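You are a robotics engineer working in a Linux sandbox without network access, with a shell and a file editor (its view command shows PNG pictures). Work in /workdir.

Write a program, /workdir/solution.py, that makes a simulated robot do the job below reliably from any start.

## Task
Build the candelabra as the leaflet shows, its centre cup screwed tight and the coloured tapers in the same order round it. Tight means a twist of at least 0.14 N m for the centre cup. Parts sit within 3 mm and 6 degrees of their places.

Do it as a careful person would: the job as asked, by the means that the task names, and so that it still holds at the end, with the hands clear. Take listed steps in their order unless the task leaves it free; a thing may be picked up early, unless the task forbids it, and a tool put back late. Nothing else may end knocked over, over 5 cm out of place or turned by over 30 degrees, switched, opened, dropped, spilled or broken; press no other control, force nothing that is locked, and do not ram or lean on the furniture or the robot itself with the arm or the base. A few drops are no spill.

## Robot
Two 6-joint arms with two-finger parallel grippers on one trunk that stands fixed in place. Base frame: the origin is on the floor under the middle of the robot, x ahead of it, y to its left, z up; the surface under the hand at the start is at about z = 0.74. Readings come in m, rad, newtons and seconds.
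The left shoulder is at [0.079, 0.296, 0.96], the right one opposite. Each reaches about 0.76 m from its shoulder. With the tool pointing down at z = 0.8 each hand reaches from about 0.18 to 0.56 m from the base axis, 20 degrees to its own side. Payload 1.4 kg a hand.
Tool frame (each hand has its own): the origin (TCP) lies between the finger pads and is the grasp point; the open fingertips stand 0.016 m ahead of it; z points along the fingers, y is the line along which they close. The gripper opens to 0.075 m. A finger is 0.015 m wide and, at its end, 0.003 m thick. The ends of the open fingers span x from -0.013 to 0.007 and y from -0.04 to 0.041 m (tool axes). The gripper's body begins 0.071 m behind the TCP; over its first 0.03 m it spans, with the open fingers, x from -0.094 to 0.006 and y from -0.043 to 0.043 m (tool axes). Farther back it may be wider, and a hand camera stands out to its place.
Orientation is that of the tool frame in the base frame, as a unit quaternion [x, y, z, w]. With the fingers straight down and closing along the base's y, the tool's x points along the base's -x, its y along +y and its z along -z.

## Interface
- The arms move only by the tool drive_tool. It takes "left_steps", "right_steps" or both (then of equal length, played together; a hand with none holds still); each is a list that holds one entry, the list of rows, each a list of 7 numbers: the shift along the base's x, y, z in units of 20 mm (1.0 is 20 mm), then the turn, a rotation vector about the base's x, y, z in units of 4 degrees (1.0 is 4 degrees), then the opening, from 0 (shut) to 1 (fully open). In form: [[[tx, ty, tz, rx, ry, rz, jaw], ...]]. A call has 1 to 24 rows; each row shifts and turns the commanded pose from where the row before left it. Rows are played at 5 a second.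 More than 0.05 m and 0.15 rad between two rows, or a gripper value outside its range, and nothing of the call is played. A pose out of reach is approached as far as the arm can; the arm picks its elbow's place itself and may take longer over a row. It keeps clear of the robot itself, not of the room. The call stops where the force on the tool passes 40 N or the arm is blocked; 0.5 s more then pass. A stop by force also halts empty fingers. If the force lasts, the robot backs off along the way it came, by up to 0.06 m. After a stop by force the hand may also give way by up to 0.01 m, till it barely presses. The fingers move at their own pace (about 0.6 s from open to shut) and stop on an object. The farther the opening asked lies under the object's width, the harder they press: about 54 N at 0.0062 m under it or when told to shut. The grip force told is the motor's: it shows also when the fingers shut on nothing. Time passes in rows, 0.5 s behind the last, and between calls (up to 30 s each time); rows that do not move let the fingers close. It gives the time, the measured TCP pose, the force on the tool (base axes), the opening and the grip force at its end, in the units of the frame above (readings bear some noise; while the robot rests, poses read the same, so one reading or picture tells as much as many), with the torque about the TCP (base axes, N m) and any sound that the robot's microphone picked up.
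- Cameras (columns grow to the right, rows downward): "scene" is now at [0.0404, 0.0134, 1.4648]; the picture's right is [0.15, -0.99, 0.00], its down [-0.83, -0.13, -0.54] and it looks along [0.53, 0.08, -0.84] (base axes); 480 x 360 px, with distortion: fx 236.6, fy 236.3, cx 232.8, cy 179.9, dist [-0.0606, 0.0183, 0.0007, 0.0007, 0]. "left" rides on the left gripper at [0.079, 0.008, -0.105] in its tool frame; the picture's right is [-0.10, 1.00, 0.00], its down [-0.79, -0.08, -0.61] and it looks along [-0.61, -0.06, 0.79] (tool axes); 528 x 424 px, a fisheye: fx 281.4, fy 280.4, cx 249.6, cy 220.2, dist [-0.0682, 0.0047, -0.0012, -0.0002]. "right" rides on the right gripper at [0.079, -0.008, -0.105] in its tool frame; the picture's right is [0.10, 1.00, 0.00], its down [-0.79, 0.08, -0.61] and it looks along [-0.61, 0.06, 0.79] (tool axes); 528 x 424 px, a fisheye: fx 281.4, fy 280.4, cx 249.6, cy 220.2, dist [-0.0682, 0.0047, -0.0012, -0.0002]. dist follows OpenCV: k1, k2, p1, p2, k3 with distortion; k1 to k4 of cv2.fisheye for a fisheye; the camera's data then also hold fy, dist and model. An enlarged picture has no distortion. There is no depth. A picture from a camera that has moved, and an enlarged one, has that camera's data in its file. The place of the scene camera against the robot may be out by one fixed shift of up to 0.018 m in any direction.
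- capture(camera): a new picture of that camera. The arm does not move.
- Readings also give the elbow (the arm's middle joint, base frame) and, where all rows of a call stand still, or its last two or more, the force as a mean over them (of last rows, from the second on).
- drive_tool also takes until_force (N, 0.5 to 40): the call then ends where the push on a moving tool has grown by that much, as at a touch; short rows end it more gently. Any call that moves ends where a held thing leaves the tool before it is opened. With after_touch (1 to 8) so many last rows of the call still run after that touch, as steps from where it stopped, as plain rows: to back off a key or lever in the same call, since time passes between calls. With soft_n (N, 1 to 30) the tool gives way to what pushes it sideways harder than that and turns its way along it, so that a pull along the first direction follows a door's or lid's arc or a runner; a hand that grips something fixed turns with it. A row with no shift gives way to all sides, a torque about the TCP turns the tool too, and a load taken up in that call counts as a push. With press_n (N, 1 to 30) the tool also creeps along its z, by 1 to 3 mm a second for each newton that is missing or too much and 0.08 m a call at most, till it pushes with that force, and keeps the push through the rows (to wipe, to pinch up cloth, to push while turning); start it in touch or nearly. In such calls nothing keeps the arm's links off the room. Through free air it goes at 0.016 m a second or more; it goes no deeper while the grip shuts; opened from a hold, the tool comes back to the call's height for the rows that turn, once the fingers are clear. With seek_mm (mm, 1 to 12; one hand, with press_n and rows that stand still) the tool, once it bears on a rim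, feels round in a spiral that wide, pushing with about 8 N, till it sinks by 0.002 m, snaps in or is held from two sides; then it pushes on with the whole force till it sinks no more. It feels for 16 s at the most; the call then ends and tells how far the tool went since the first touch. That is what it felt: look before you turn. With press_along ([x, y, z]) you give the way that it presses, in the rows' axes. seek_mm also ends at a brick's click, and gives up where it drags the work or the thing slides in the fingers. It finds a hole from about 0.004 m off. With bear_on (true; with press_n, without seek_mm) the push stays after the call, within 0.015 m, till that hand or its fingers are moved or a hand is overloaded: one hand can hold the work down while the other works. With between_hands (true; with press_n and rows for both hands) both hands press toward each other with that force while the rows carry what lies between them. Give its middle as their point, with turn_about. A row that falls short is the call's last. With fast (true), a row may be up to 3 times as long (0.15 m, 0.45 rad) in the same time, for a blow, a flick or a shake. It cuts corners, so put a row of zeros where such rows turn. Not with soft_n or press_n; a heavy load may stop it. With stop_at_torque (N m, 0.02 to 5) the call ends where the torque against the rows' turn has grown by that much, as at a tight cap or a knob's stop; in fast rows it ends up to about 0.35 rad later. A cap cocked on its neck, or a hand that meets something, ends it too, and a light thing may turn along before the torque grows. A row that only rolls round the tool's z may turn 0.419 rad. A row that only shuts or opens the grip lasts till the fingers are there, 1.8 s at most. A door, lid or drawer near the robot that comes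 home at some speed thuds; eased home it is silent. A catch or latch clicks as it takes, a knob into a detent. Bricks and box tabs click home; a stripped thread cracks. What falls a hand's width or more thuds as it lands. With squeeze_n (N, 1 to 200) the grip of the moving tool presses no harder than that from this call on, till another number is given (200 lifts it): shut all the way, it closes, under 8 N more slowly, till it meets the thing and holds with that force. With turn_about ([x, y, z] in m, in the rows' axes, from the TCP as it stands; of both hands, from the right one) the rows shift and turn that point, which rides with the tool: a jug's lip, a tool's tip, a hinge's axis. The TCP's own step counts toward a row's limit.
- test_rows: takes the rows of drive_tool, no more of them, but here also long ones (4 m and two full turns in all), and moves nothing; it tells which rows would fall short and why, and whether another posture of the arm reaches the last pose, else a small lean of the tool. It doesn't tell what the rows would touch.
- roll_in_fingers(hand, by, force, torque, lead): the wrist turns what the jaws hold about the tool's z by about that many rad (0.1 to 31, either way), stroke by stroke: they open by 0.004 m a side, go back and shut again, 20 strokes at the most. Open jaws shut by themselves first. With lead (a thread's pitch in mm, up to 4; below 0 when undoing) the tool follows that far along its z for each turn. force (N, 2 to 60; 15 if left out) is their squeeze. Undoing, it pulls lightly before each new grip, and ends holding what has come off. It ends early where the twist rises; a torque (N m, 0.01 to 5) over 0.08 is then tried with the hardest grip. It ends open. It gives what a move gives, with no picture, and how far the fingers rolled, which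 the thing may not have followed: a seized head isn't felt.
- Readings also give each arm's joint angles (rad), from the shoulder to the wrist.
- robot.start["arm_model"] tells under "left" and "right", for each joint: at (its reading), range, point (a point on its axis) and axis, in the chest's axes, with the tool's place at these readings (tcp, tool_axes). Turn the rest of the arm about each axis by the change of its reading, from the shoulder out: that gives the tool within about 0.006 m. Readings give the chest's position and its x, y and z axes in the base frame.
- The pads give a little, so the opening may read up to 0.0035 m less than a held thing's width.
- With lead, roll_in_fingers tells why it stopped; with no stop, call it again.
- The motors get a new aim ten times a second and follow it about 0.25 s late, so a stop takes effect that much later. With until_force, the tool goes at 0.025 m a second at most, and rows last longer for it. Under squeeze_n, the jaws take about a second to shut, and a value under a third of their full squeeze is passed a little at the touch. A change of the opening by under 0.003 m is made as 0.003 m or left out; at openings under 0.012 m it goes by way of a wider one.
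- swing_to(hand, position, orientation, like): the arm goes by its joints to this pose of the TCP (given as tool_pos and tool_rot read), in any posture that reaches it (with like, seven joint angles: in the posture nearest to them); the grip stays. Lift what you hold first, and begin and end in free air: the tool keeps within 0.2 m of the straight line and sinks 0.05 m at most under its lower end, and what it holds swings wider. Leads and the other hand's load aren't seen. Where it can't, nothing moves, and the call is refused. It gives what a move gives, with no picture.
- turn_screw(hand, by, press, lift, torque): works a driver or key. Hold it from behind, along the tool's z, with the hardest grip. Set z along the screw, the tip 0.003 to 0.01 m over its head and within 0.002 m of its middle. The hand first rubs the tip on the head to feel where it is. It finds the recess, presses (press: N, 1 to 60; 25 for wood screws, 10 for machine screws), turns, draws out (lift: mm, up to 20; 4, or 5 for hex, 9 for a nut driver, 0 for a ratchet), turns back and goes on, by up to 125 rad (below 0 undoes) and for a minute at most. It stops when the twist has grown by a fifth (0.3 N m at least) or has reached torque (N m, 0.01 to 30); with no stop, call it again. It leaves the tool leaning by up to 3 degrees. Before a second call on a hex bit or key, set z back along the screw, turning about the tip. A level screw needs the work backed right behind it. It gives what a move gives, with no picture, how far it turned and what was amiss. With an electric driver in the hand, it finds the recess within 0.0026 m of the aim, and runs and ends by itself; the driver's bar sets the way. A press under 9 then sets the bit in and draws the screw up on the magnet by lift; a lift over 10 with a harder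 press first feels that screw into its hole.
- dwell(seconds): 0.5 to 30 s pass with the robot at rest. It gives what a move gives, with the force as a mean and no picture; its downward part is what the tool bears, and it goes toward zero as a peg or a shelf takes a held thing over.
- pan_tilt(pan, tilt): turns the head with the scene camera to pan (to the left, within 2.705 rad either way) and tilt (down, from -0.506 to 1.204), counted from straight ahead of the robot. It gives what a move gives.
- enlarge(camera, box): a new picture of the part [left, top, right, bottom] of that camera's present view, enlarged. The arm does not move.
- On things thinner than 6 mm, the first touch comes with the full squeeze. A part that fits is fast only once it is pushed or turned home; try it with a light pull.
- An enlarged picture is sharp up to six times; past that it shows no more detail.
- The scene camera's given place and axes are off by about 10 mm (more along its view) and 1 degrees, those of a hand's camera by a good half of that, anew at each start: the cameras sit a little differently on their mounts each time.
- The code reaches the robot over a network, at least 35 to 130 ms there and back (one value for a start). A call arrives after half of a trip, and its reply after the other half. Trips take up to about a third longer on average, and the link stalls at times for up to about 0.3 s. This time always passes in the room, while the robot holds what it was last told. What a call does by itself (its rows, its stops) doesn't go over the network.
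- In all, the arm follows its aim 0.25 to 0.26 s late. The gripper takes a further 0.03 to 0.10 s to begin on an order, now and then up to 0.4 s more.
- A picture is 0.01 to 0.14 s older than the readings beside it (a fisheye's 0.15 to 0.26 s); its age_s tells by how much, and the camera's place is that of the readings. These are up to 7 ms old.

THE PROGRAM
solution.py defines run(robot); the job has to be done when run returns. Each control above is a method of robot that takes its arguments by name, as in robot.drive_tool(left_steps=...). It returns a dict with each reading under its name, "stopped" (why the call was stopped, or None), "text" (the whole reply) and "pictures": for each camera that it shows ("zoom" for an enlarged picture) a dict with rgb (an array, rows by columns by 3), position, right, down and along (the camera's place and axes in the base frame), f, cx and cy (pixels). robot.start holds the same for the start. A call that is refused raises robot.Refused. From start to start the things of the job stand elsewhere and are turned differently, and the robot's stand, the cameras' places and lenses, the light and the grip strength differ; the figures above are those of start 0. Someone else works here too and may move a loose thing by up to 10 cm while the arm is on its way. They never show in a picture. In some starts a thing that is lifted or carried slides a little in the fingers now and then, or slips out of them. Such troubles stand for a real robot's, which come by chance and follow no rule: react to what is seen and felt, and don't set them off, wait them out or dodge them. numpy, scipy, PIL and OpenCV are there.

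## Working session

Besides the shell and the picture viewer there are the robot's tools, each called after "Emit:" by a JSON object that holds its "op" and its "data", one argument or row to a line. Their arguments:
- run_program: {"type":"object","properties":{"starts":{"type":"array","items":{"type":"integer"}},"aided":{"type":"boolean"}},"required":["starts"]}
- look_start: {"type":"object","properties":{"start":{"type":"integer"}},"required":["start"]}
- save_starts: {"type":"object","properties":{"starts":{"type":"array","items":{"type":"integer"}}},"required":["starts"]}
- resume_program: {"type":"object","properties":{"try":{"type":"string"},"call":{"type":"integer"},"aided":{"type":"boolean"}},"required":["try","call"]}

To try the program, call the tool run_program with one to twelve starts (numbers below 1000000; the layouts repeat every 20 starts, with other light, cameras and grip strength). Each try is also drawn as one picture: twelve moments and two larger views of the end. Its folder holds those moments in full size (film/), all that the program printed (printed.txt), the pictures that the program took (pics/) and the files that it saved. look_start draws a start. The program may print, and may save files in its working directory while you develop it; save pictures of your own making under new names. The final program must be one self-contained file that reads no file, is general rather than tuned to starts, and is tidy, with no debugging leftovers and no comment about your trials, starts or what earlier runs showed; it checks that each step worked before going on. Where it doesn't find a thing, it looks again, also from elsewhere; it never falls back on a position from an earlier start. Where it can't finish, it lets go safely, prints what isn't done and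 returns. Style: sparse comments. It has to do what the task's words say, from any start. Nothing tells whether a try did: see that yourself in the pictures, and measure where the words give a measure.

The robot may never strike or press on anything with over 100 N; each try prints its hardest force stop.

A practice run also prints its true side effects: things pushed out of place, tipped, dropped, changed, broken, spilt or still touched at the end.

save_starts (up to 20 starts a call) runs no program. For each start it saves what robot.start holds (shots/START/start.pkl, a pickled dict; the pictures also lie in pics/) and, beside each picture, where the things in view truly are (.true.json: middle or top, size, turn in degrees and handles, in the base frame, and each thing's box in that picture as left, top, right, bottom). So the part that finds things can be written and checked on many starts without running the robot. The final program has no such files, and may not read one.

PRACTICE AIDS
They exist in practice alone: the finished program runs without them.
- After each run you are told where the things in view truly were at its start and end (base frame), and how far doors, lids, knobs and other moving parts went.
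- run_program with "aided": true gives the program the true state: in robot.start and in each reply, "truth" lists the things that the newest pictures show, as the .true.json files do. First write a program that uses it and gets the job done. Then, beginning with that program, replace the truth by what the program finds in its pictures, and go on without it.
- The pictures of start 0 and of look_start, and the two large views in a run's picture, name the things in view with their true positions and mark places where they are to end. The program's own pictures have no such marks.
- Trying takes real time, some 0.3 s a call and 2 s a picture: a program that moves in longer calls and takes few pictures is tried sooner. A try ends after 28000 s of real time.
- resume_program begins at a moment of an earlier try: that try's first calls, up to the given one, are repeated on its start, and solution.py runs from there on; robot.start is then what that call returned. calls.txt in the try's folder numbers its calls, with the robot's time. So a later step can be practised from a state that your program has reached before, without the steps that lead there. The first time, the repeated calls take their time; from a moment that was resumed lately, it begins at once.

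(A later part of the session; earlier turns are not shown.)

Emit:
{"op": "run_program", "data": {
  "starts": [85,88,89,90,91,92,93,94,95,96,97,98]
}}

```text
start 85: the program ran to its end; ended at 1319 s after 857 calls; force stops 0; side effects: none; picture: runs/026_start85/film.png
truly, at the start (base frame, m): candelabra foot middle [0.459, 0.15, 0.794], turned -16.0 degrees; candelabra arm middle [0.335, 0.514, 0.78], turned 91.0 degrees; candelabra arm middle [0.527, 0.338, 0.759], turned 117.0 degrees; candelabra arm middle [0.439, 0.516, 0.78], turned 91.0 degrees; candelabra arm middle [0.491, 0.516, 0.78], turned 91.0 degrees; candelabra arm middle [0.543, 0.517, 0.78], turned 91.0 degrees; drip dish middle [0.334, 0.003, 0.754], turned -64.0 degrees; blue taper middle [0.56, -0.115, 0.807], turned -90.0 degrees; drip dish middle [0.329, -0.085, 0.754], turned 90.0 degrees; teal taper middle [0.5, -0.047, 0.807], turned -90.0 degrees; drip dish middle [0.34, -0.2, 0.754], turned -90.0 degrees; yellow taper middle [0.56, -0.183, 0.807], turned -90.0 degrees; drip dish middle [0.425, -0.03, 0.754], turned -90.0 degrees; orange taper middle [0.5, -0.183, 0.807], turned -90.0 degrees; drip dish middle [0.425, -0.115, 0.754], turned -90.0 degrees; pink taper middle [0.56, -0.047, 0.807], turned -90.0 degrees
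truly, at the end (base frame, m): candelabra foot middle [0.346, 0.161, 0.794], turned -16.0 degrees; candelabra arm middle [0.365, 0.23, 0.839], turned 74.0 degrees; candelabra arm middle [0.29, 0.117, 0.839], turned -142.0 degrees; candelabra arm middle [0.371, 0.094, 0.839], turned -70.0 degrees; candelabra arm middle [0.286, 0.2, 0.839], turned 146.0 degrees; candelabra arm middle [0.417, 0.164, 0.839], turned 2.0 degrees; drip dish middle [0.375, 0.265, 0.858], turned -154.0 degrees; blue taper middle [0.456, 0.166, 0.909], turned -43.0 degrees; drip dish middle [0.255, 0.221, 0.858], turned -48.0 degrees; teal taper middle [0.375, 0.268, 0.909], turned -136.0 degrees; drip dish middle [0.26, 0.093, 0.858], turned 27.0 degrees; yellow taper middle [0.254, 0.222, 0.909], turned -93.0 degrees; drip dish middle [0.454, 0.166, 0.858], turned 150.0 degrees; orange taper middle [0.26, 0.092, 0.909], turned -6.0 degrees; drip dish middle [0.346, 0.161, 0.887], turned 10.0 degrees; pink taper middle [0.384, 0.058, 0.909], turned -84.0 degrees
The candelabra is built.

start 88: the program ran to its end; ended at 1319 s after 908 calls; force stops 0; side effects: none; picture: runs/026_start88/film.png
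truly, at the start (base frame, m): candelabra foot middle [0.525, 0.138, 0.794], turned -108.0 degrees; candelabra arm middle [0.265, 0.424, 0.753], turned 66.0 degrees; candelabra arm middle [0.406, 0.41, 0.78], turned 99.0 degrees; candelabra arm middle [0.458, 0.418, 0.78], turned 99.0 degrees; candelabra arm middle [0.509, 0.426, 0.78], turned 99.0 degrees; candelabra arm middle [0.561, 0.433, 0.78], turned 99.0 degrees; drip dish middle [0.33, -0.148, 0.754], turned -87.0 degrees; blue taper middle [0.554, -0.221, 0.807], turned -87.0 degrees; drip dish middle [0.335, -0.233, 0.754], turned -87.0 degrees; teal taper middle [0.491, -0.156, 0.807], turned -87.0 degrees; drip dish middle [0.339, -0.318, 0.754], turned -87.0 degrees; yellow taper middle [0.558, -0.289, 0.807], turned -87.0 degrees; drip dish middle [0.415, -0.143, 0.754], turned -87.0 degrees; orange taper middle [0.498, -0.292, 0.807], turned -87.0 degrees; drip dish middle [0.419, -0.228, 0.754], turned -87.0 degrees; pink taper middle [0.55, -0.153, 0.807], turned -87.0 degrees
truly, at the end (base frame, m): candelabra foot middle [0.349, 0.076, 0.794], turned -118.0 degrees; candelabra arm middle [0.278, 0.066, 0.839], turned -172.0 degrees; candelabra arm middle [0.336, 0.006, 0.839], turned -100.0 degrees; candelabra arm middle [0.412, 0.043, 0.839], turned -28.0 degrees; candelabra arm middle [0.4, 0.125, 0.839], turned 44.0 degrees; candelabra arm middle [0.317, 0.14, 0.839], turned 116.0 degrees; drip dish middle [0.426, 0.152, 0.858], turned -137.0 degrees; blue taper middle [0.446, 0.025, 0.909], turned -73.0 degrees; drip dish middle [0.24, 0.06, 0.858], turned 20.0 degrees; teal taper middle [0.428, 0.153, 0.909], turned 0.0 degrees; drip dish middle [0.33, -0.032, 0.858], turned -41.0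 degrees; yellow taper middle [0.3, 0.175, 0.909], turned -18.0 degrees; drip dish middle [0.446, 0.025, 0.858], turned -46.0 degrees; orange taper middle [0.239, 0.06, 0.909], turned -6.0 degrees; drip dish middle [0.301, 0.174, 0.858], turned 7.0 degrees; pink taper middle [0.33, -0.033, 0.909], turned -85.0 degrees
Trouble: the arm does not go in.
Trouble: the blue does not go in.
The candelabra is built.

start 89: the program ran to its end; ended at 1108 s after 810 calls; force stops 0; side effects: none; picture: runs/026_start89/film.png
truly, at the start (base frame, m): candelabra foot middle [0.442, 0.15, 0.794], turned 177.0 degrees; candelabra arm middle [0.357, 0.332, 0.759], turned 93.0 degrees; candelabra arm middle [0.386, 0.481, 0.78], turned 97.0 degrees; candelabra arm middle [0.437, 0.488, 0.78], turned 97.0 degrees; candelabra arm middle [0.489, 0.494, 0.78], turned 97.0 degrees; candelabra arm middle [0.541, 0.5, 0.78], turned 97.0 degrees; drip dish middle [0.34, -0.08, 0.754], turned -90.0 degrees; blue taper middle [0.56, -0.165, 0.807], turned -90.0 degrees; drip dish middle [0.34, -0.165, 0.754], turned -90.0 degrees; teal taper middle [0.5, -0.097, 0.807], turned -90.0 degrees; drip dish middle [0.33, -0.272, 0.754], turned -121.0 degrees; yellow taper middle [0.56, -0.233, 0.807], turned -90.0 degrees; drip dish middle [0.431, -0.052, 0.754], turned -178.0 degrees; orange taper middle [0.5, -0.233, 0.807], turned -90.0 degrees; drip dish middle [0.425, -0.165, 0.754], turned -90.0 degrees; pink taper middle [0.56, -0.097, 0.807], turned -90.0 degrees
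truly, at the end (base frame, m): candelabra foot middle [0.362, 0.121, 0.794], turned 177.0 degrees; candelabra arm middle [0.407, 0.176, 0.839], turned 51.0 degrees; candelabra arm middle [0.293, 0.102, 0.839], turned -165.0 degrees; candelabra arm middle [0.323, 0.18, 0.839], turned 123.0 degrees; candelabra arm middle [0.358, 0.05, 0.839], turned -93.0 degrees; candelabra arm middle [0.429, 0.095, 0.839], turned -21.0 degrees; drip dish middle [0.357, 0.012, 0.858], turned -79.0 degrees; blue taper middle [0.465, 0.082, 0.909], turned -51.0 degrees; drip dish middle [0.256, 0.092, 0.858], turned 13.0 degrees; teal taper middle [0.431, 0.206, 0.909], turned -145.0 degrees; drip dish middle [0.362, 0.121, 0.887], turned -135.0 degrees; yellow taper middle [0.302, 0.213, 0.909], turned -27.0 degrees; drip dish middle [0.464, 0.083, 0.858], turned -164.0 degrees; orange taper middle [0.256, 0.092, 0.909], turned 2.0 degrees; drip dish middle [0.303, 0.213, 0.858], turned -9.0 degrees; pink taper middle [0.357, 0.011, 0.909], turned -78.0 degrees
Trouble: the arm does not go in.
The candelabra is built.

start 90: the program ran to its end; ended at 1169 s after 847 calls; force stops 0; side effects: none; picture: runs/026_start90/film.png
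truly, at the start (base frame, m): candelabra foot middle [0.504, 0.072, 0.794], turned -59.0 degrees; candelabra arm middle [0.312, 0.412, 0.759], turned 94.0 degrees; candelabra arm middle [0.393, 0.407, 0.78], turned 90.0 degrees; candelabra arm middle [0.445, 0.407, 0.78], turned 90.0 degrees; candelabra arm middle [0.497, 0.407, 0.78], turned 90.0 degrees; candelabra arm middle [0.601, 0.267, 0.765], turned -101.0 degrees; drip dish middle [0.329, -0.099, 0.754], turned -56.0 degrees; blue taper middle [0.548, -0.222, 0.807], turned -92.0 degrees; drip dish middle [0.328, -0.214, 0.754], turned -92.0 degrees; teal taper middle [0.49, -0.152, 0.807], turned -92.0 degrees; drip dish middle [0.329, -0.316, 0.754], turned -131.0 degrees; yellow taper middle [0.545, -0.29, 0.807], turned -92.0 degrees; drip dish middle [0.416, -0.132, 0.754], turned -92.0 degrees; orange taper middle [0.485, -0.288, 0.807], turned -92.0 degrees; drip dish middle [0.413, -0.217, 0.754], turned -92.0 degrees; pink taper middle [0.55, -0.154, 0.807], turned -92.0 degrees
truly, at the end (base frame, m): candelabra foot middle [0.359, 0.092, 0.794], turned -58.0 degrees; candelabra arm middle [0.419, 0.13, 0.839], turned 32.0 degrees; candelabra arm middle [0.332, 0.026, 0.839], turned -112.0 degrees; candelabra arm middle [0.342, 0.161, 0.839], turned 104.0 degrees; candelabra arm middle [0.413, 0.046, 0.839], turned -40.0 degrees; candelabra arm middle [0.287, 0.098, 0.839], turned 176.0 degrees; drip dish middle [0.317, -0.009, 0.858], turned 116.0 degrees; blue taper middle [0.249, 0.1, 0.909], turned -4.0 degrees; drip dish middle [0.452, 0.149, 0.858], turned -65.0 degrees; teal taper middle [0.318, -0.01, 0.909], turned -23.0 degrees; drip dish middle [0.251, 0.1, 0.858], turned -94.0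 degrees; yellow taper middle [0.443, 0.021, 0.909], turned -71.0 degrees; drip dish middle [0.334, 0.198, 0.858], turned -162.0 degrees; orange taper middle [0.452, 0.15, 0.909], turned -13.0 degrees; drip dish middle [0.442, 0.021, 0.858], turned 96.0 degrees; pink taper middle [0.332, 0.199, 0.909], turned -30.0 degrees
Trouble: the arm does not go in.
Trouble: the arm does not go in.
The candelabra is built.

start 91: the program ran to its end; ended at 1267 s after 860 calls; force stops 0; side effects: none; picture: runs/026_start91/film.png
truly, at the start (base frame, m): candelabra foot middle [0.514, 0.079, 0.794], turned 34.0 degrees; candelabra arm middle [0.4, 0.48, 0.78], turned 74.0 degrees; candelabra arm middle [0.45, 0.466, 0.78], turned 74.0 degrees; candelabra arm middle [0.5, 0.451, 0.78], turned 74.0 degrees; candelabra arm middle [0.55, 0.436, 0.78], turned 74.0 degrees; candelabra arm middle [0.6, 0.422, 0.78], turned 74.0 degrees; drip dish middle [0.385, -0.105, 0.754], turned -64.0 degrees; blue taper middle [0.605, -0.218, 0.807], turned -92.0 degrees; drip dish middle [0.386, -0.21, 0.754], turned -92.0 degrees; teal taper middle [0.548, -0.148, 0.807], turned -92.0 degrees; drip dish middle [0.419, -0.343, 0.753], turned 31.0 degrees; yellow taper middle [0.603, -0.286, 0.807], turned -92.0 degrees; drip dish middle [0.474, -0.128, 0.754], turned -92.0 degrees; orange taper middle [0.543, -0.284, 0.807], turned -92.0 degrees; drip dish middle [0.462, -0.204, 0.754], turned 72.0 degrees; pink taper middle [0.608, -0.15, 0.807], turned -92.0 degrees
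truly, at the end (base frame, m): candelabra foot middle [0.422, 0.089, 0.794], turned 36.0 degrees; candelabra arm middle [0.464, 0.147, 0.839], turned 54.0 degrees; candelabra arm middle [0.422, 0.018, 0.839], turned -90.0 degrees; candelabra arm middle [0.354, 0.067, 0.839], turned -162.0 degrees; candelabra arm middle [0.38, 0.147, 0.839], turned 126.0 degrees; candelabra arm middle [0.49, 0.068, 0.839], turned -18.0 degrees; drip dish middle [0.318, 0.056, 0.858], turned -53.0 degrees; blue taper middle [0.527, 0.055, 0.909], turned -47.0 degrees; drip dish middle [0.526, 0.056, 0.858], turned -100.0 degrees; teal taper middle [0.487, 0.179, 0.909], turned -142.0 degrees; drip dish middle [0.358, 0.178, 0.858], turned 155.0 degrees; yellow taper middle [0.357, 0.178, 0.909], turned -39.0 degrees; drip dish middle [0.486, 0.178, 0.858], turned -132.0 degrees; orange taper middle [0.317, 0.055, 0.909], turned -38.0 degrees; drip dish middle [0.422, 0.09, 0.887], turned 115.0 degrees; pink taper middle [0.423, -0.021, 0.909], turned -90.0 degrees
Trouble: the right arm was stopped: stopped in row 6 (right hand): the held thing left the tool; the commanded pose is now the measured one.
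Trouble: the left hand can't reach there.
The candelabra is built.

start 92: the program ran to its end; ended at 1189 s after 866 calls; force stops 0; side effects: none; picture: runs/026_start92/film.png
truly, at the start (base frame, m): candelabra foot middle [0.483, -0.03, 0.794], turned -76.0 degrees; candelabra arm middle [0.321, 0.357, 0.753], turned -44.0 degrees; candelabra arm middle [0.471, 0.359, 0.78], turned 89.0 degrees; candelabra arm middle [0.523, 0.358, 0.78], turned 89.0 degrees; candelabra arm middle [0.575, 0.357, 0.78], turned 89.0 degrees; candelabra arm middle [0.627, 0.355, 0.78], turned 89.0 degrees; drip dish middle [0.383, -0.184, 0.753], turned 39.0 degrees; blue taper middle [0.61, -0.315, 0.807], turned -90.0 degrees; drip dish middle [0.39, -0.315, 0.754], turned -90.0 degrees; teal taper middle [0.55, -0.247, 0.807], turned -90.0 degrees; drip dish middle [0.393, -0.421, 0.754], turned 55.0 degrees; yellow taper middle [0.61, -0.383, 0.807], turned -90.0 degrees; drip dish middle [0.542, -0.181, 0.752], turned 166.0 degrees; orange taper middle [0.55, -0.383, 0.807], turned -90.0 degrees; drip dish middle [0.475, -0.315, 0.754], turned -90.0 degrees; pink taper middle [0.61, -0.247, 0.807], turned -90.0 degrees
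truly, at the end (base frame, m): candelabra foot middle [0.393, 0.065, 0.794], turned -45.0 degrees; candelabra arm middle [0.381, -0.006, 0.839], turned -99.0 degrees; candelabra arm middle [0.456, 0.032, 0.839], turned -27.0 degrees; candelabra arm middle [0.322, 0.053, 0.839], turned -171.0 degrees; candelabra arm middle [0.443, 0.115, 0.839], turned 45.0 degrees; candelabra arm middle [0.36, 0.128, 0.839], turned 117.0 degrees; drip dish middle [0.471, 0.142, 0.858], turned 49.0 degrees; blue taper middle [0.343, 0.163, 0.909], turned -48.0 degrees; drip dish middle [0.285, 0.047, 0.858], turned 5.0 degrees; teal taper middle [0.284, 0.047, 0.909], turned -20.0 degrees; drip dish middle [0.392, 0.064, 0.887], turned 51.0 degrees; yellow taper middle [0.375, -0.044, 0.909], turned -85.0 degrees; drip dish middle [0.376, -0.044, 0.858], turned -173.0 degrees; orange taper middle [0.491, 0.014, 0.909], turned -58.0 degrees; drip dish middle [0.344, 0.162, 0.858], turned 4.0 degrees; pink taper middle [0.471, 0.142, 0.909], turned -45.0 degrees
Trouble: the right arm was stopped: stopped in row 5 (right hand): the held thing left the tool; the commanded pose is now the measured one.
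The candelabra is built.

start 93: the program ran to its end; ended at 1170 s after 838 calls; force stops 0; side effects: none; picture: runs/026_start93/film.png
truly, at the start (base frame, m): candelabra foot middle [0.469, 0.126, 0.794], turned 169.0 degrees; candelabra arm middle [0.307, 0.452, 0.78], turned 89.0 degrees; candelabra arm middle [0.359, 0.451, 0.78], turned 89.0 degrees; candelabra arm middle [0.411, 0.45, 0.78], turned 89.0 degrees; candelabra arm middle [0.53, 0.52, 0.758], turned -99.0 degrees; candelabra arm middle [0.591, 0.297, 0.765], turned 76.0 degrees; drip dish middle [0.348, -0.052, 0.754], turned 179.0 degrees; blue taper middle [0.556, -0.168, 0.807], turned -91.0 degrees; drip dish middle [0.336, -0.165, 0.754], turned -91.0 degrees; teal taper middle [0.497, -0.099, 0.807], turned -91.0 degrees; drip dish middle [0.332, -0.269, 0.754], turned -145.0 degrees; yellow taper middle [0.555, -0.236, 0.807], turned -91.0 degrees; drip dish middle [0.422, -0.081, 0.754], turned -91.0 degrees; orange taper middle [0.495, -0.235, 0.807], turned -91.0 degrees; drip dish middle [0.425, -0.206, 0.754], turned -95.0 degrees; pink taper middle [0.557, -0.1, 0.807], turned -91.0 degrees
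truly, at the end (base frame, m): candelabra foot middle [0.331, 0.121, 0.794], turned -69.0 degrees; candelabra arm middle [0.262, 0.14, 0.839], turned 165.0 degrees; candelabra arm middle [0.292, 0.062, 0.839], turned -123.0 degrees; candelabra arm middle [0.327, 0.193, 0.839], turned 93.0 degrees; candelabra arm middle [0.375, 0.066, 0.839], turned -51.0 degrees; candelabra arm middle [0.397, 0.147, 0.839], turned 21.0 degrees; drip dish middle [0.324, 0.23, 0.858], turned -94.0 degrees; blue taper middle [0.434, 0.161, 0.909], turned 5.0 degrees; drip dish middle [0.225, 0.151, 0.858], turned 30.0 degrees; teal taper middle [0.325, 0.232, 0.909], turned -42.0 degrees; drip dish middle [0.33, 0.122, 0.887], turned -163.0 degrees; yellow taper middle [0.224, 0.151, 0.909], turned 1.0 degrees; drip dish middle [0.399, 0.037, 0.858], turned -87.0 degrees; orange taper middle [0.27, 0.029, 0.909], turned -18.0 degrees; drip dish middle [0.272, 0.029, 0.858], turned 88.0 degrees; pink taper middle [0.4, 0.035, 0.909], turned -81.0 degrees
Trouble: the arm is not where it was expected.
Trouble: the arm is not where it was expected.
The candelabra is built.

start 94: the program ran to its end; ended at 1809 s after 1085 calls; force stops 0; side effects: none; picture: runs/026_start94/film.png
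truly, at the start (base frame, m): candelabra foot middle [0.506, 0.02, 0.794], turned 127.0 degrees; candelabra arm middle [0.357, 0.354, 0.759], turned -26.0 degrees; candelabra arm middle [0.435, 0.354, 0.78], turned 85.0 degrees; candelabra arm middle [0.487, 0.35, 0.78], turned 85.0 degrees; candelabra arm middle [0.538, 0.345, 0.78], turned 85.0 degrees; candelabra arm middle [0.671, 0.319, 0.753], turned -116.0 degrees; drip dish middle [0.378, -0.257, 0.754], turned -88.0 degrees; blue taper middle [0.601, -0.333, 0.807], turned -88.0 degrees; drip dish middle [0.381, -0.342, 0.754], turned -88.0 degrees; teal taper middle [0.538, -0.267, 0.807], turned -88.0 degrees; drip dish middle [0.385, -0.427, 0.754], turned -88.0 degrees; yellow taper middle [0.604, -0.401, 0.807], turned -88.0 degrees; drip dish middle [0.511, -0.203, 0.752], turned -146.0 degrees; orange taper middle [0.544, -0.403, 0.807], turned -88.0 degrees; drip dish middle [0.466, -0.338, 0.754], turned -88.0 degrees; pink taper middle [0.598, -0.265, 0.807], turned -88.0 degrees
truly, at the end (base frame, m): candelabra foot middle [0.409, 0.085, 0.794], turned 24.0 degrees; candelabra arm middle [0.379, 0.149, 0.839], turned 114.0 degrees; candelabra arm middle [0.394, 0.015, 0.839], turned -102.0 degrees; candelabra arm middle [0.471, 0.049, 0.839], turned -30.0 degrees; candelabra arm middle [0.461, 0.132, 0.839], turned 42.0 degrees; candelabra arm middle [0.338, 0.077, 0.839], turned -174.0 degrees; drip dish middle [0.49, 0.158, 0.858], turned -95.0 degrees; blue taper middle [0.49, 0.159, 0.909], turned -3.0 degrees; drip dish middle [0.386, -0.022, 0.858], turned -47.0 degrees; teal taper middle [0.363, 0.185, 0.909], turned -36.0 degrees; drip dish middle [0.504, 0.031, 0.858], turned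 30.0 degrees; yellow taper middle [0.299, 0.072, 0.909], turned -24.0 degrees; drip dish middle [0.3, 0.073, 0.858], turned 176.0 degrees; orange taper middle [0.386, -0.023, 0.909], turned -87.0 degrees; drip dish middle [0.409, 0.085, 0.887], turned -2.0 degrees; pink taper middle [0.505, 0.03, 0.909], turned -61.0 degrees
Trouble: no pink was found.
Trouble: no pink was found.
Trouble: no pink was found.
Trouble: no pink was found.
Trouble: no pink was found.
Trouble: no pink was found.
Trouble: no pink was found.
Trouble: no pink was found.
Trouble: no pink was found.
Trouble: no pink was found.
Trouble: no pink was found.
Trouble: no pink was found.
Trouble: no pink was found.
Not done: pink not in place

start 95: the program ran to its end; ended at 1143 s after 789 calls; force stops 0; side effects: none; picture: runs/026_start95/film.png
truly, at the start (base frame, m): candelabra foot middle [0.486, 0.073, 0.794], turned 27.0 degrees; candelabra arm middle [0.336, 0.362, 0.78], turned 87.0 degrees; candelabra arm middle [0.388, 0.359, 0.78], turned 87.0 degrees; candelabra arm middle [0.44, 0.356, 0.78], turned 87.0 degrees; candelabra arm middle [0.492, 0.353, 0.78], turned 87.0 degrees; candelabra arm middle [0.544, 0.35, 0.78], turned 87.0 degrees; drip dish middle [0.326, -0.194, 0.754], turned -89.0 degrees; blue taper middle [0.548, -0.275, 0.807], turned -89.0 degrees; drip dish middle [0.328, -0.279, 0.754], turned -89.0 degrees; teal taper middle [0.487, -0.208, 0.807], turned -89.0 degrees; drip dish middle [0.329, -0.364, 0.754], turned -89.0 degrees; yellow taper middle [0.549, -0.343, 0.807], turned -89.0 degrees; drip dish middle [0.411, -0.193, 0.754], turned -89.0 degrees; orange taper middle [0.489, -0.344, 0.807], turned -89.0 degrees;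 drip dish middle [0.413, -0.278, 0.754], turned -89.0 degrees; pink taper middle [0.546, -0.207, 0.807], turned -89.0 degrees
truly, at the end (base frame, m): candelabra foot middle [0.359, 0.073, 0.794], turned 4.0 degrees; candelabra arm middle [0.405, 0.019, 0.839], turned -50.0 degrees; candelabra arm middle [0.322, 0.012, 0.839], turned -122.0 degrees; candelabra arm middle [0.29, 0.09, 0.839], turned 166.0 degrees; candelabra arm middle [0.354, 0.144, 0.839], turned 94.0 degrees; candelabra arm middle [0.425, 0.1, 0.839], turned 22.0 degrees; drip dish middle [0.461, 0.115, 0.858], turned -68.0 degrees; blue taper middle [0.43, -0.011, 0.909], turned -80.0 degrees; drip dish middle [0.303, -0.02, 0.858], turned -17.0 degrees; teal taper middle [0.461, 0.116, 0.909], turned -38.0 degrees; drip dish middle [0.254, 0.099, 0.858], turned 17.0 degrees; yellow taper middle [0.351, 0.183, 0.909], turned -40.0 degrees; drip dish middle [0.35, 0.182, 0.858], turned -27.0 degrees; orange taper middle [0.252, 0.099, 0.909], turned 3.0 degrees; drip dish middle [0.359, 0.074, 0.887], turned -22.0 degrees; pink taper middle [0.302, -0.021, 0.909], turned -16.0 degrees
Trouble: the arm does not go in.
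The candelabra is built.

start 96: the program ran to its end; ended at 482 s after 380 calls; force stops 0; side effects: none; picture: runs/026_start96/film.png
truly, at the start (base frame, m): candelabra foot middle [0.491, 0.184, 0.794], turned 61.0 degrees; candelabra arm middle [0.384, 0.364, 0.758], turned -110.0 degrees; candelabra arm middle [0.443, 0.507, 0.78], turned 90.0 degrees; candelabra arm middle [0.495, 0.507, 0.78], turned 90.0 degrees; candelabra arm middle [0.547, 0.507, 0.78], turned 90.0 degrees; candelabra arm middle [0.661, 0.53, 0.765], turned 99.0 degrees; drip dish middle [0.39, -0.03, 0.754], turned -90.0 degrees; blue taper middle [0.61, -0.115, 0.807], turned -90.0 degrees; drip dish middle [0.39, -0.115, 0.754], turned -90.0 degrees; teal taper middle [0.55, -0.047, 0.807], turned -90.0 degrees; drip dish middle [0.575, -0.247, 0.753], turned -165.0 degrees; yellow taper middle [0.61, -0.183, 0.807], turned -90.0 degrees; drip dish middle [0.475, -0.03, 0.754], turned -90.0 degrees; orange taper middle [0.55, -0.183, 0.807], turned -90.0 degrees; drip dish middle [0.475, -0.115, 0.754], turned -90.0 degrees; pink taper middle [0.61, -0.047, 0.807], turned -90.0 degrees
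truly, at the end (base frame, m): candelabra foot middle [0.388, 0.168, 0.794], turned -22.0 degrees; candelabra arm middle [0.328, 0.129, 0.839], turned -148.0 degrees; candelabra arm middle [0.459, 0.163, 0.839], turned -4.0 degrees; candelabra arm middle [0.334, 0.213, 0.839], turned 140.0 degrees; candelabra arm middle [0.406, 0.099, 0.839], turned -76.0 degrees; candelabra arm middle [0.415, 0.234, 0.839], turned 68.0 degrees; drip dish middle [0.39, -0.03, 0.754], turned -90.0 degrees; blue taper middle [0.61, -0.115, 0.807], turned -90.0 degrees; drip dish middle [0.39, -0.115, 0.754], turned -90.0 degrees; teal taper middle [0.55, -0.047, 0.807], turned -90.0 degrees; drip dish middle [0.575, -0.247, 0.753], turned -165.0 degrees; yellow taper middle [0.61, -0.183, 0.807], turned -90.0 degrees; drip dish middle [0.475, -0.03, 0.754], turned -90.0 degrees; orange taper middle [0.55, -0.183, 0.807], turned -90.0 degrees; drip dish middle [0.475, -0.115, 0.754], turned -90.0 degrees; pink taper middle [0.61, -0.047, 0.807], turned -90.0 degrees
Trouble: the left arm was stopped: stopped in row 5 (left hand): the held thing left the tool; the commanded pose is now the measured one.
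Trouble: the left arm was stopped: stopped in row 5 (left hand): the held thing left the tool; the commanded pose is now the measured one.
Trouble: no hand can take the centre cup.
Trouble: no hand can take the centre cup.
Trouble: no hand can take the centre cup.
Trouble: no hand can take the centre cup.
Trouble: no hand can take the centre cup.
Trouble: no hand can take the centre cup.
Trouble: no hand can take the centre cup.
Trouble: no hand can take the centre cup.
Trouble: no hand can take the centre cup.
Trouble: no hand can take the centre cup.
Trouble: no hand can take the centre cup.
Trouble: no hand can take the centre cup.
Trouble: no hand can take the centre cup.
Not done: centre cup not in place, dish not in place, dish not in place, dish not in place, dish not in place, dish not in place, dish not in place, white not in place, yellow not in place, orange not in place, pink not in place, blue not in place, teal not in place, centre cup not tight

start 97: the program ran to its end; ended at 1211 s after 836 calls; force stops 0; side effects: none; picture: runs/026_start97/film.png
truly, at the start (base frame, m): candelabra foot middle [0.523, 0.034, 0.794], turned 36.0 degrees; candelabra arm middle [0.342, 0.238, 0.76], turned 86.0 degrees; candelabra arm middle [0.357, 0.392, 0.78], turned 86.0 degrees; candelabra arm middle [0.409, 0.388, 0.78], turned 86.0 degrees; candelabra arm middle [0.461, 0.385, 0.78], turned 86.0 degrees; candelabra arm middle [0.609, 0.338, 0.765], turned 109.0 degrees; drip dish middle [0.34, -0.152, 0.754], turned -172.0 degrees; blue taper middle [0.557, -0.27, 0.807], turned -92.0 degrees; drip dish middle [0.338, -0.262, 0.754], turned -92.0 degrees; teal taper middle [0.5, -0.2, 0.807], turned -92.0 degrees; drip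 dish middle [0.327, -0.391, 0.753], turned 49.0 degrees; yellow taper middle [0.555, -0.338, 0.807], turned -92.0 degrees; drip dish middle [0.426, -0.18, 0.754], turned -92.0 degrees; orange taper middle [0.495, -0.335, 0.807], turned -92.0 degrees; drip dish middle [0.423, -0.265, 0.754], turned -92.0 degrees; pink taper middle [0.56, -0.202, 0.807], turned -92.0 degrees
truly, at the end (base frame, m): candelabra foot middle [0.37, 0.058, 0.794], turned -125.0 degrees; candelabra arm middle [0.428, 0.017, 0.839], turned -35.0 degrees; candelabra arm middle [0.349, -0.01, 0.839], turned -107.0 degrees; candelabra arm middle [0.427, 0.101, 0.839], turned 37.0 degrees; candelabra arm middle [0.299, 0.057, 0.839], turned -179.0 degrees; candelabra arm middle [0.347, 0.126, 0.839], turned 109.0 degrees; drip dish middle [0.458, 0.123, 0.858], turned 141.0 degrees; blue taper middle [0.259, 0.058, 0.909], turned 1.0 degrees; drip dish middle [0.338, -0.047, 0.858], turned -53.0 degrees; teal taper middle [0.338, -0.048, 0.909], turned -62.0 degrees; drip dish middle [0.46, -0.005, 0.858], turned 175.0 degrees; yellow taper middle [0.46, -0.006, 0.909], turned -80.0 degrees; drip dish middle [0.26, 0.057, 0.858], turned 140.0 degrees; orange taper middle [0.458, 0.124, 0.909], turned -9.0 degrees; drip dish middle [0.37, 0.059, 0.887], turned -42.0 degrees; pink taper middle [0.335, 0.163, 0.909], turned -27.0 degrees
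Trouble: the left arm was stopped: out of reach.
Trouble: the dish is not where it was expected.
The candelabra is built.

start 98: the program ran to its end; ended at 1227 s after 824 calls; force stops 0; side effects: none; picture: runs/026_start98/film.png
truly, at the start (base frame, m): candelabra foot middle [0.561, -0.061, 0.794], turned 135.0 degrees; candelabra arm middle [0.388, 0.378, 0.78], turned 73.0 degrees; candelabra arm middle [0.438, 0.363, 0.78], turned 73.0 degrees; candelabra arm middle [0.488, 0.348, 0.78], turned 73.0 degrees; candelabra arm middle [0.537, 0.334, 0.78], turned 73.0 degrees; candelabra arm middle [0.587, 0.319, 0.78], turned 73.0 degrees; drip dish middle [0.392, -0.196, 0.754], turned 7.0 degrees; blue taper middle [0.61, -0.315, 0.807], turned -90.0 degrees; drip dish middle [0.39, -0.315, 0.754], turned -90.0 degrees; teal taper middle [0.55, -0.247, 0.807], turned -90.0 degrees; drip dish middle [0.39, -0.4, 0.754], turned -90.0 degrees; yellow taper middle [0.61, -0.383, 0.807], turned -90.0 degrees; drip dish middle [0.475, -0.23, 0.754], turned -90.0 degrees; orange taper middle [0.55, -0.383, 0.807], turned -90.0 degrees; drip dish middle [0.482, -0.321, 0.754], turned 118.0 degrees; pink taper middle [0.61, -0.247, 0.807], turned -90.0 degrees
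truly, at the end (base frame, m): candelabra foot middle [0.408, 0.06, 0.794], turned 46.0 degrees; candelabra arm middle [0.345, 0.026, 0.839], turned -152.0 degrees; candelabra arm middle [0.356, 0.109, 0.839], turned 136.0 degrees; candelabra arm middle [0.478, 0.05, 0.839], turned -8.0 degrees; candelabra arm middle [0.439, 0.124, 0.839], turned 64.0 degrees; candelabra arm middle [0.42, -0.01, 0.839], turned -80.0 degrees; drip dish middle [0.456, 0.158, 0.858], turned 71.0 degrees; blue taper middle [0.517, 0.045, 0.909], turned -53.0 degrees; drip dish middle [0.312, 0.009, 0.858], turned -47.0 degrees; teal taper middle [0.456, 0.159, 0.909], turned -71.0 degrees; drip dish middle [0.329, 0.136, 0.858], turned -29.0 degrees; yellow taper middle [0.328, 0.136, 0.909], turned -28.0 degrees; drip dish middle [0.407, 0.06, 0.887], turned -40.0 degrees; orange taper middle [0.311, 0.008, 0.909], turned -32.0 degrees; drip dish middle [0.516, 0.045, 0.858], turned 166.0 degrees; pink taper middle [0.427, -0.049, 0.909], turned -95.0 degrees
The candelabra is built.
```

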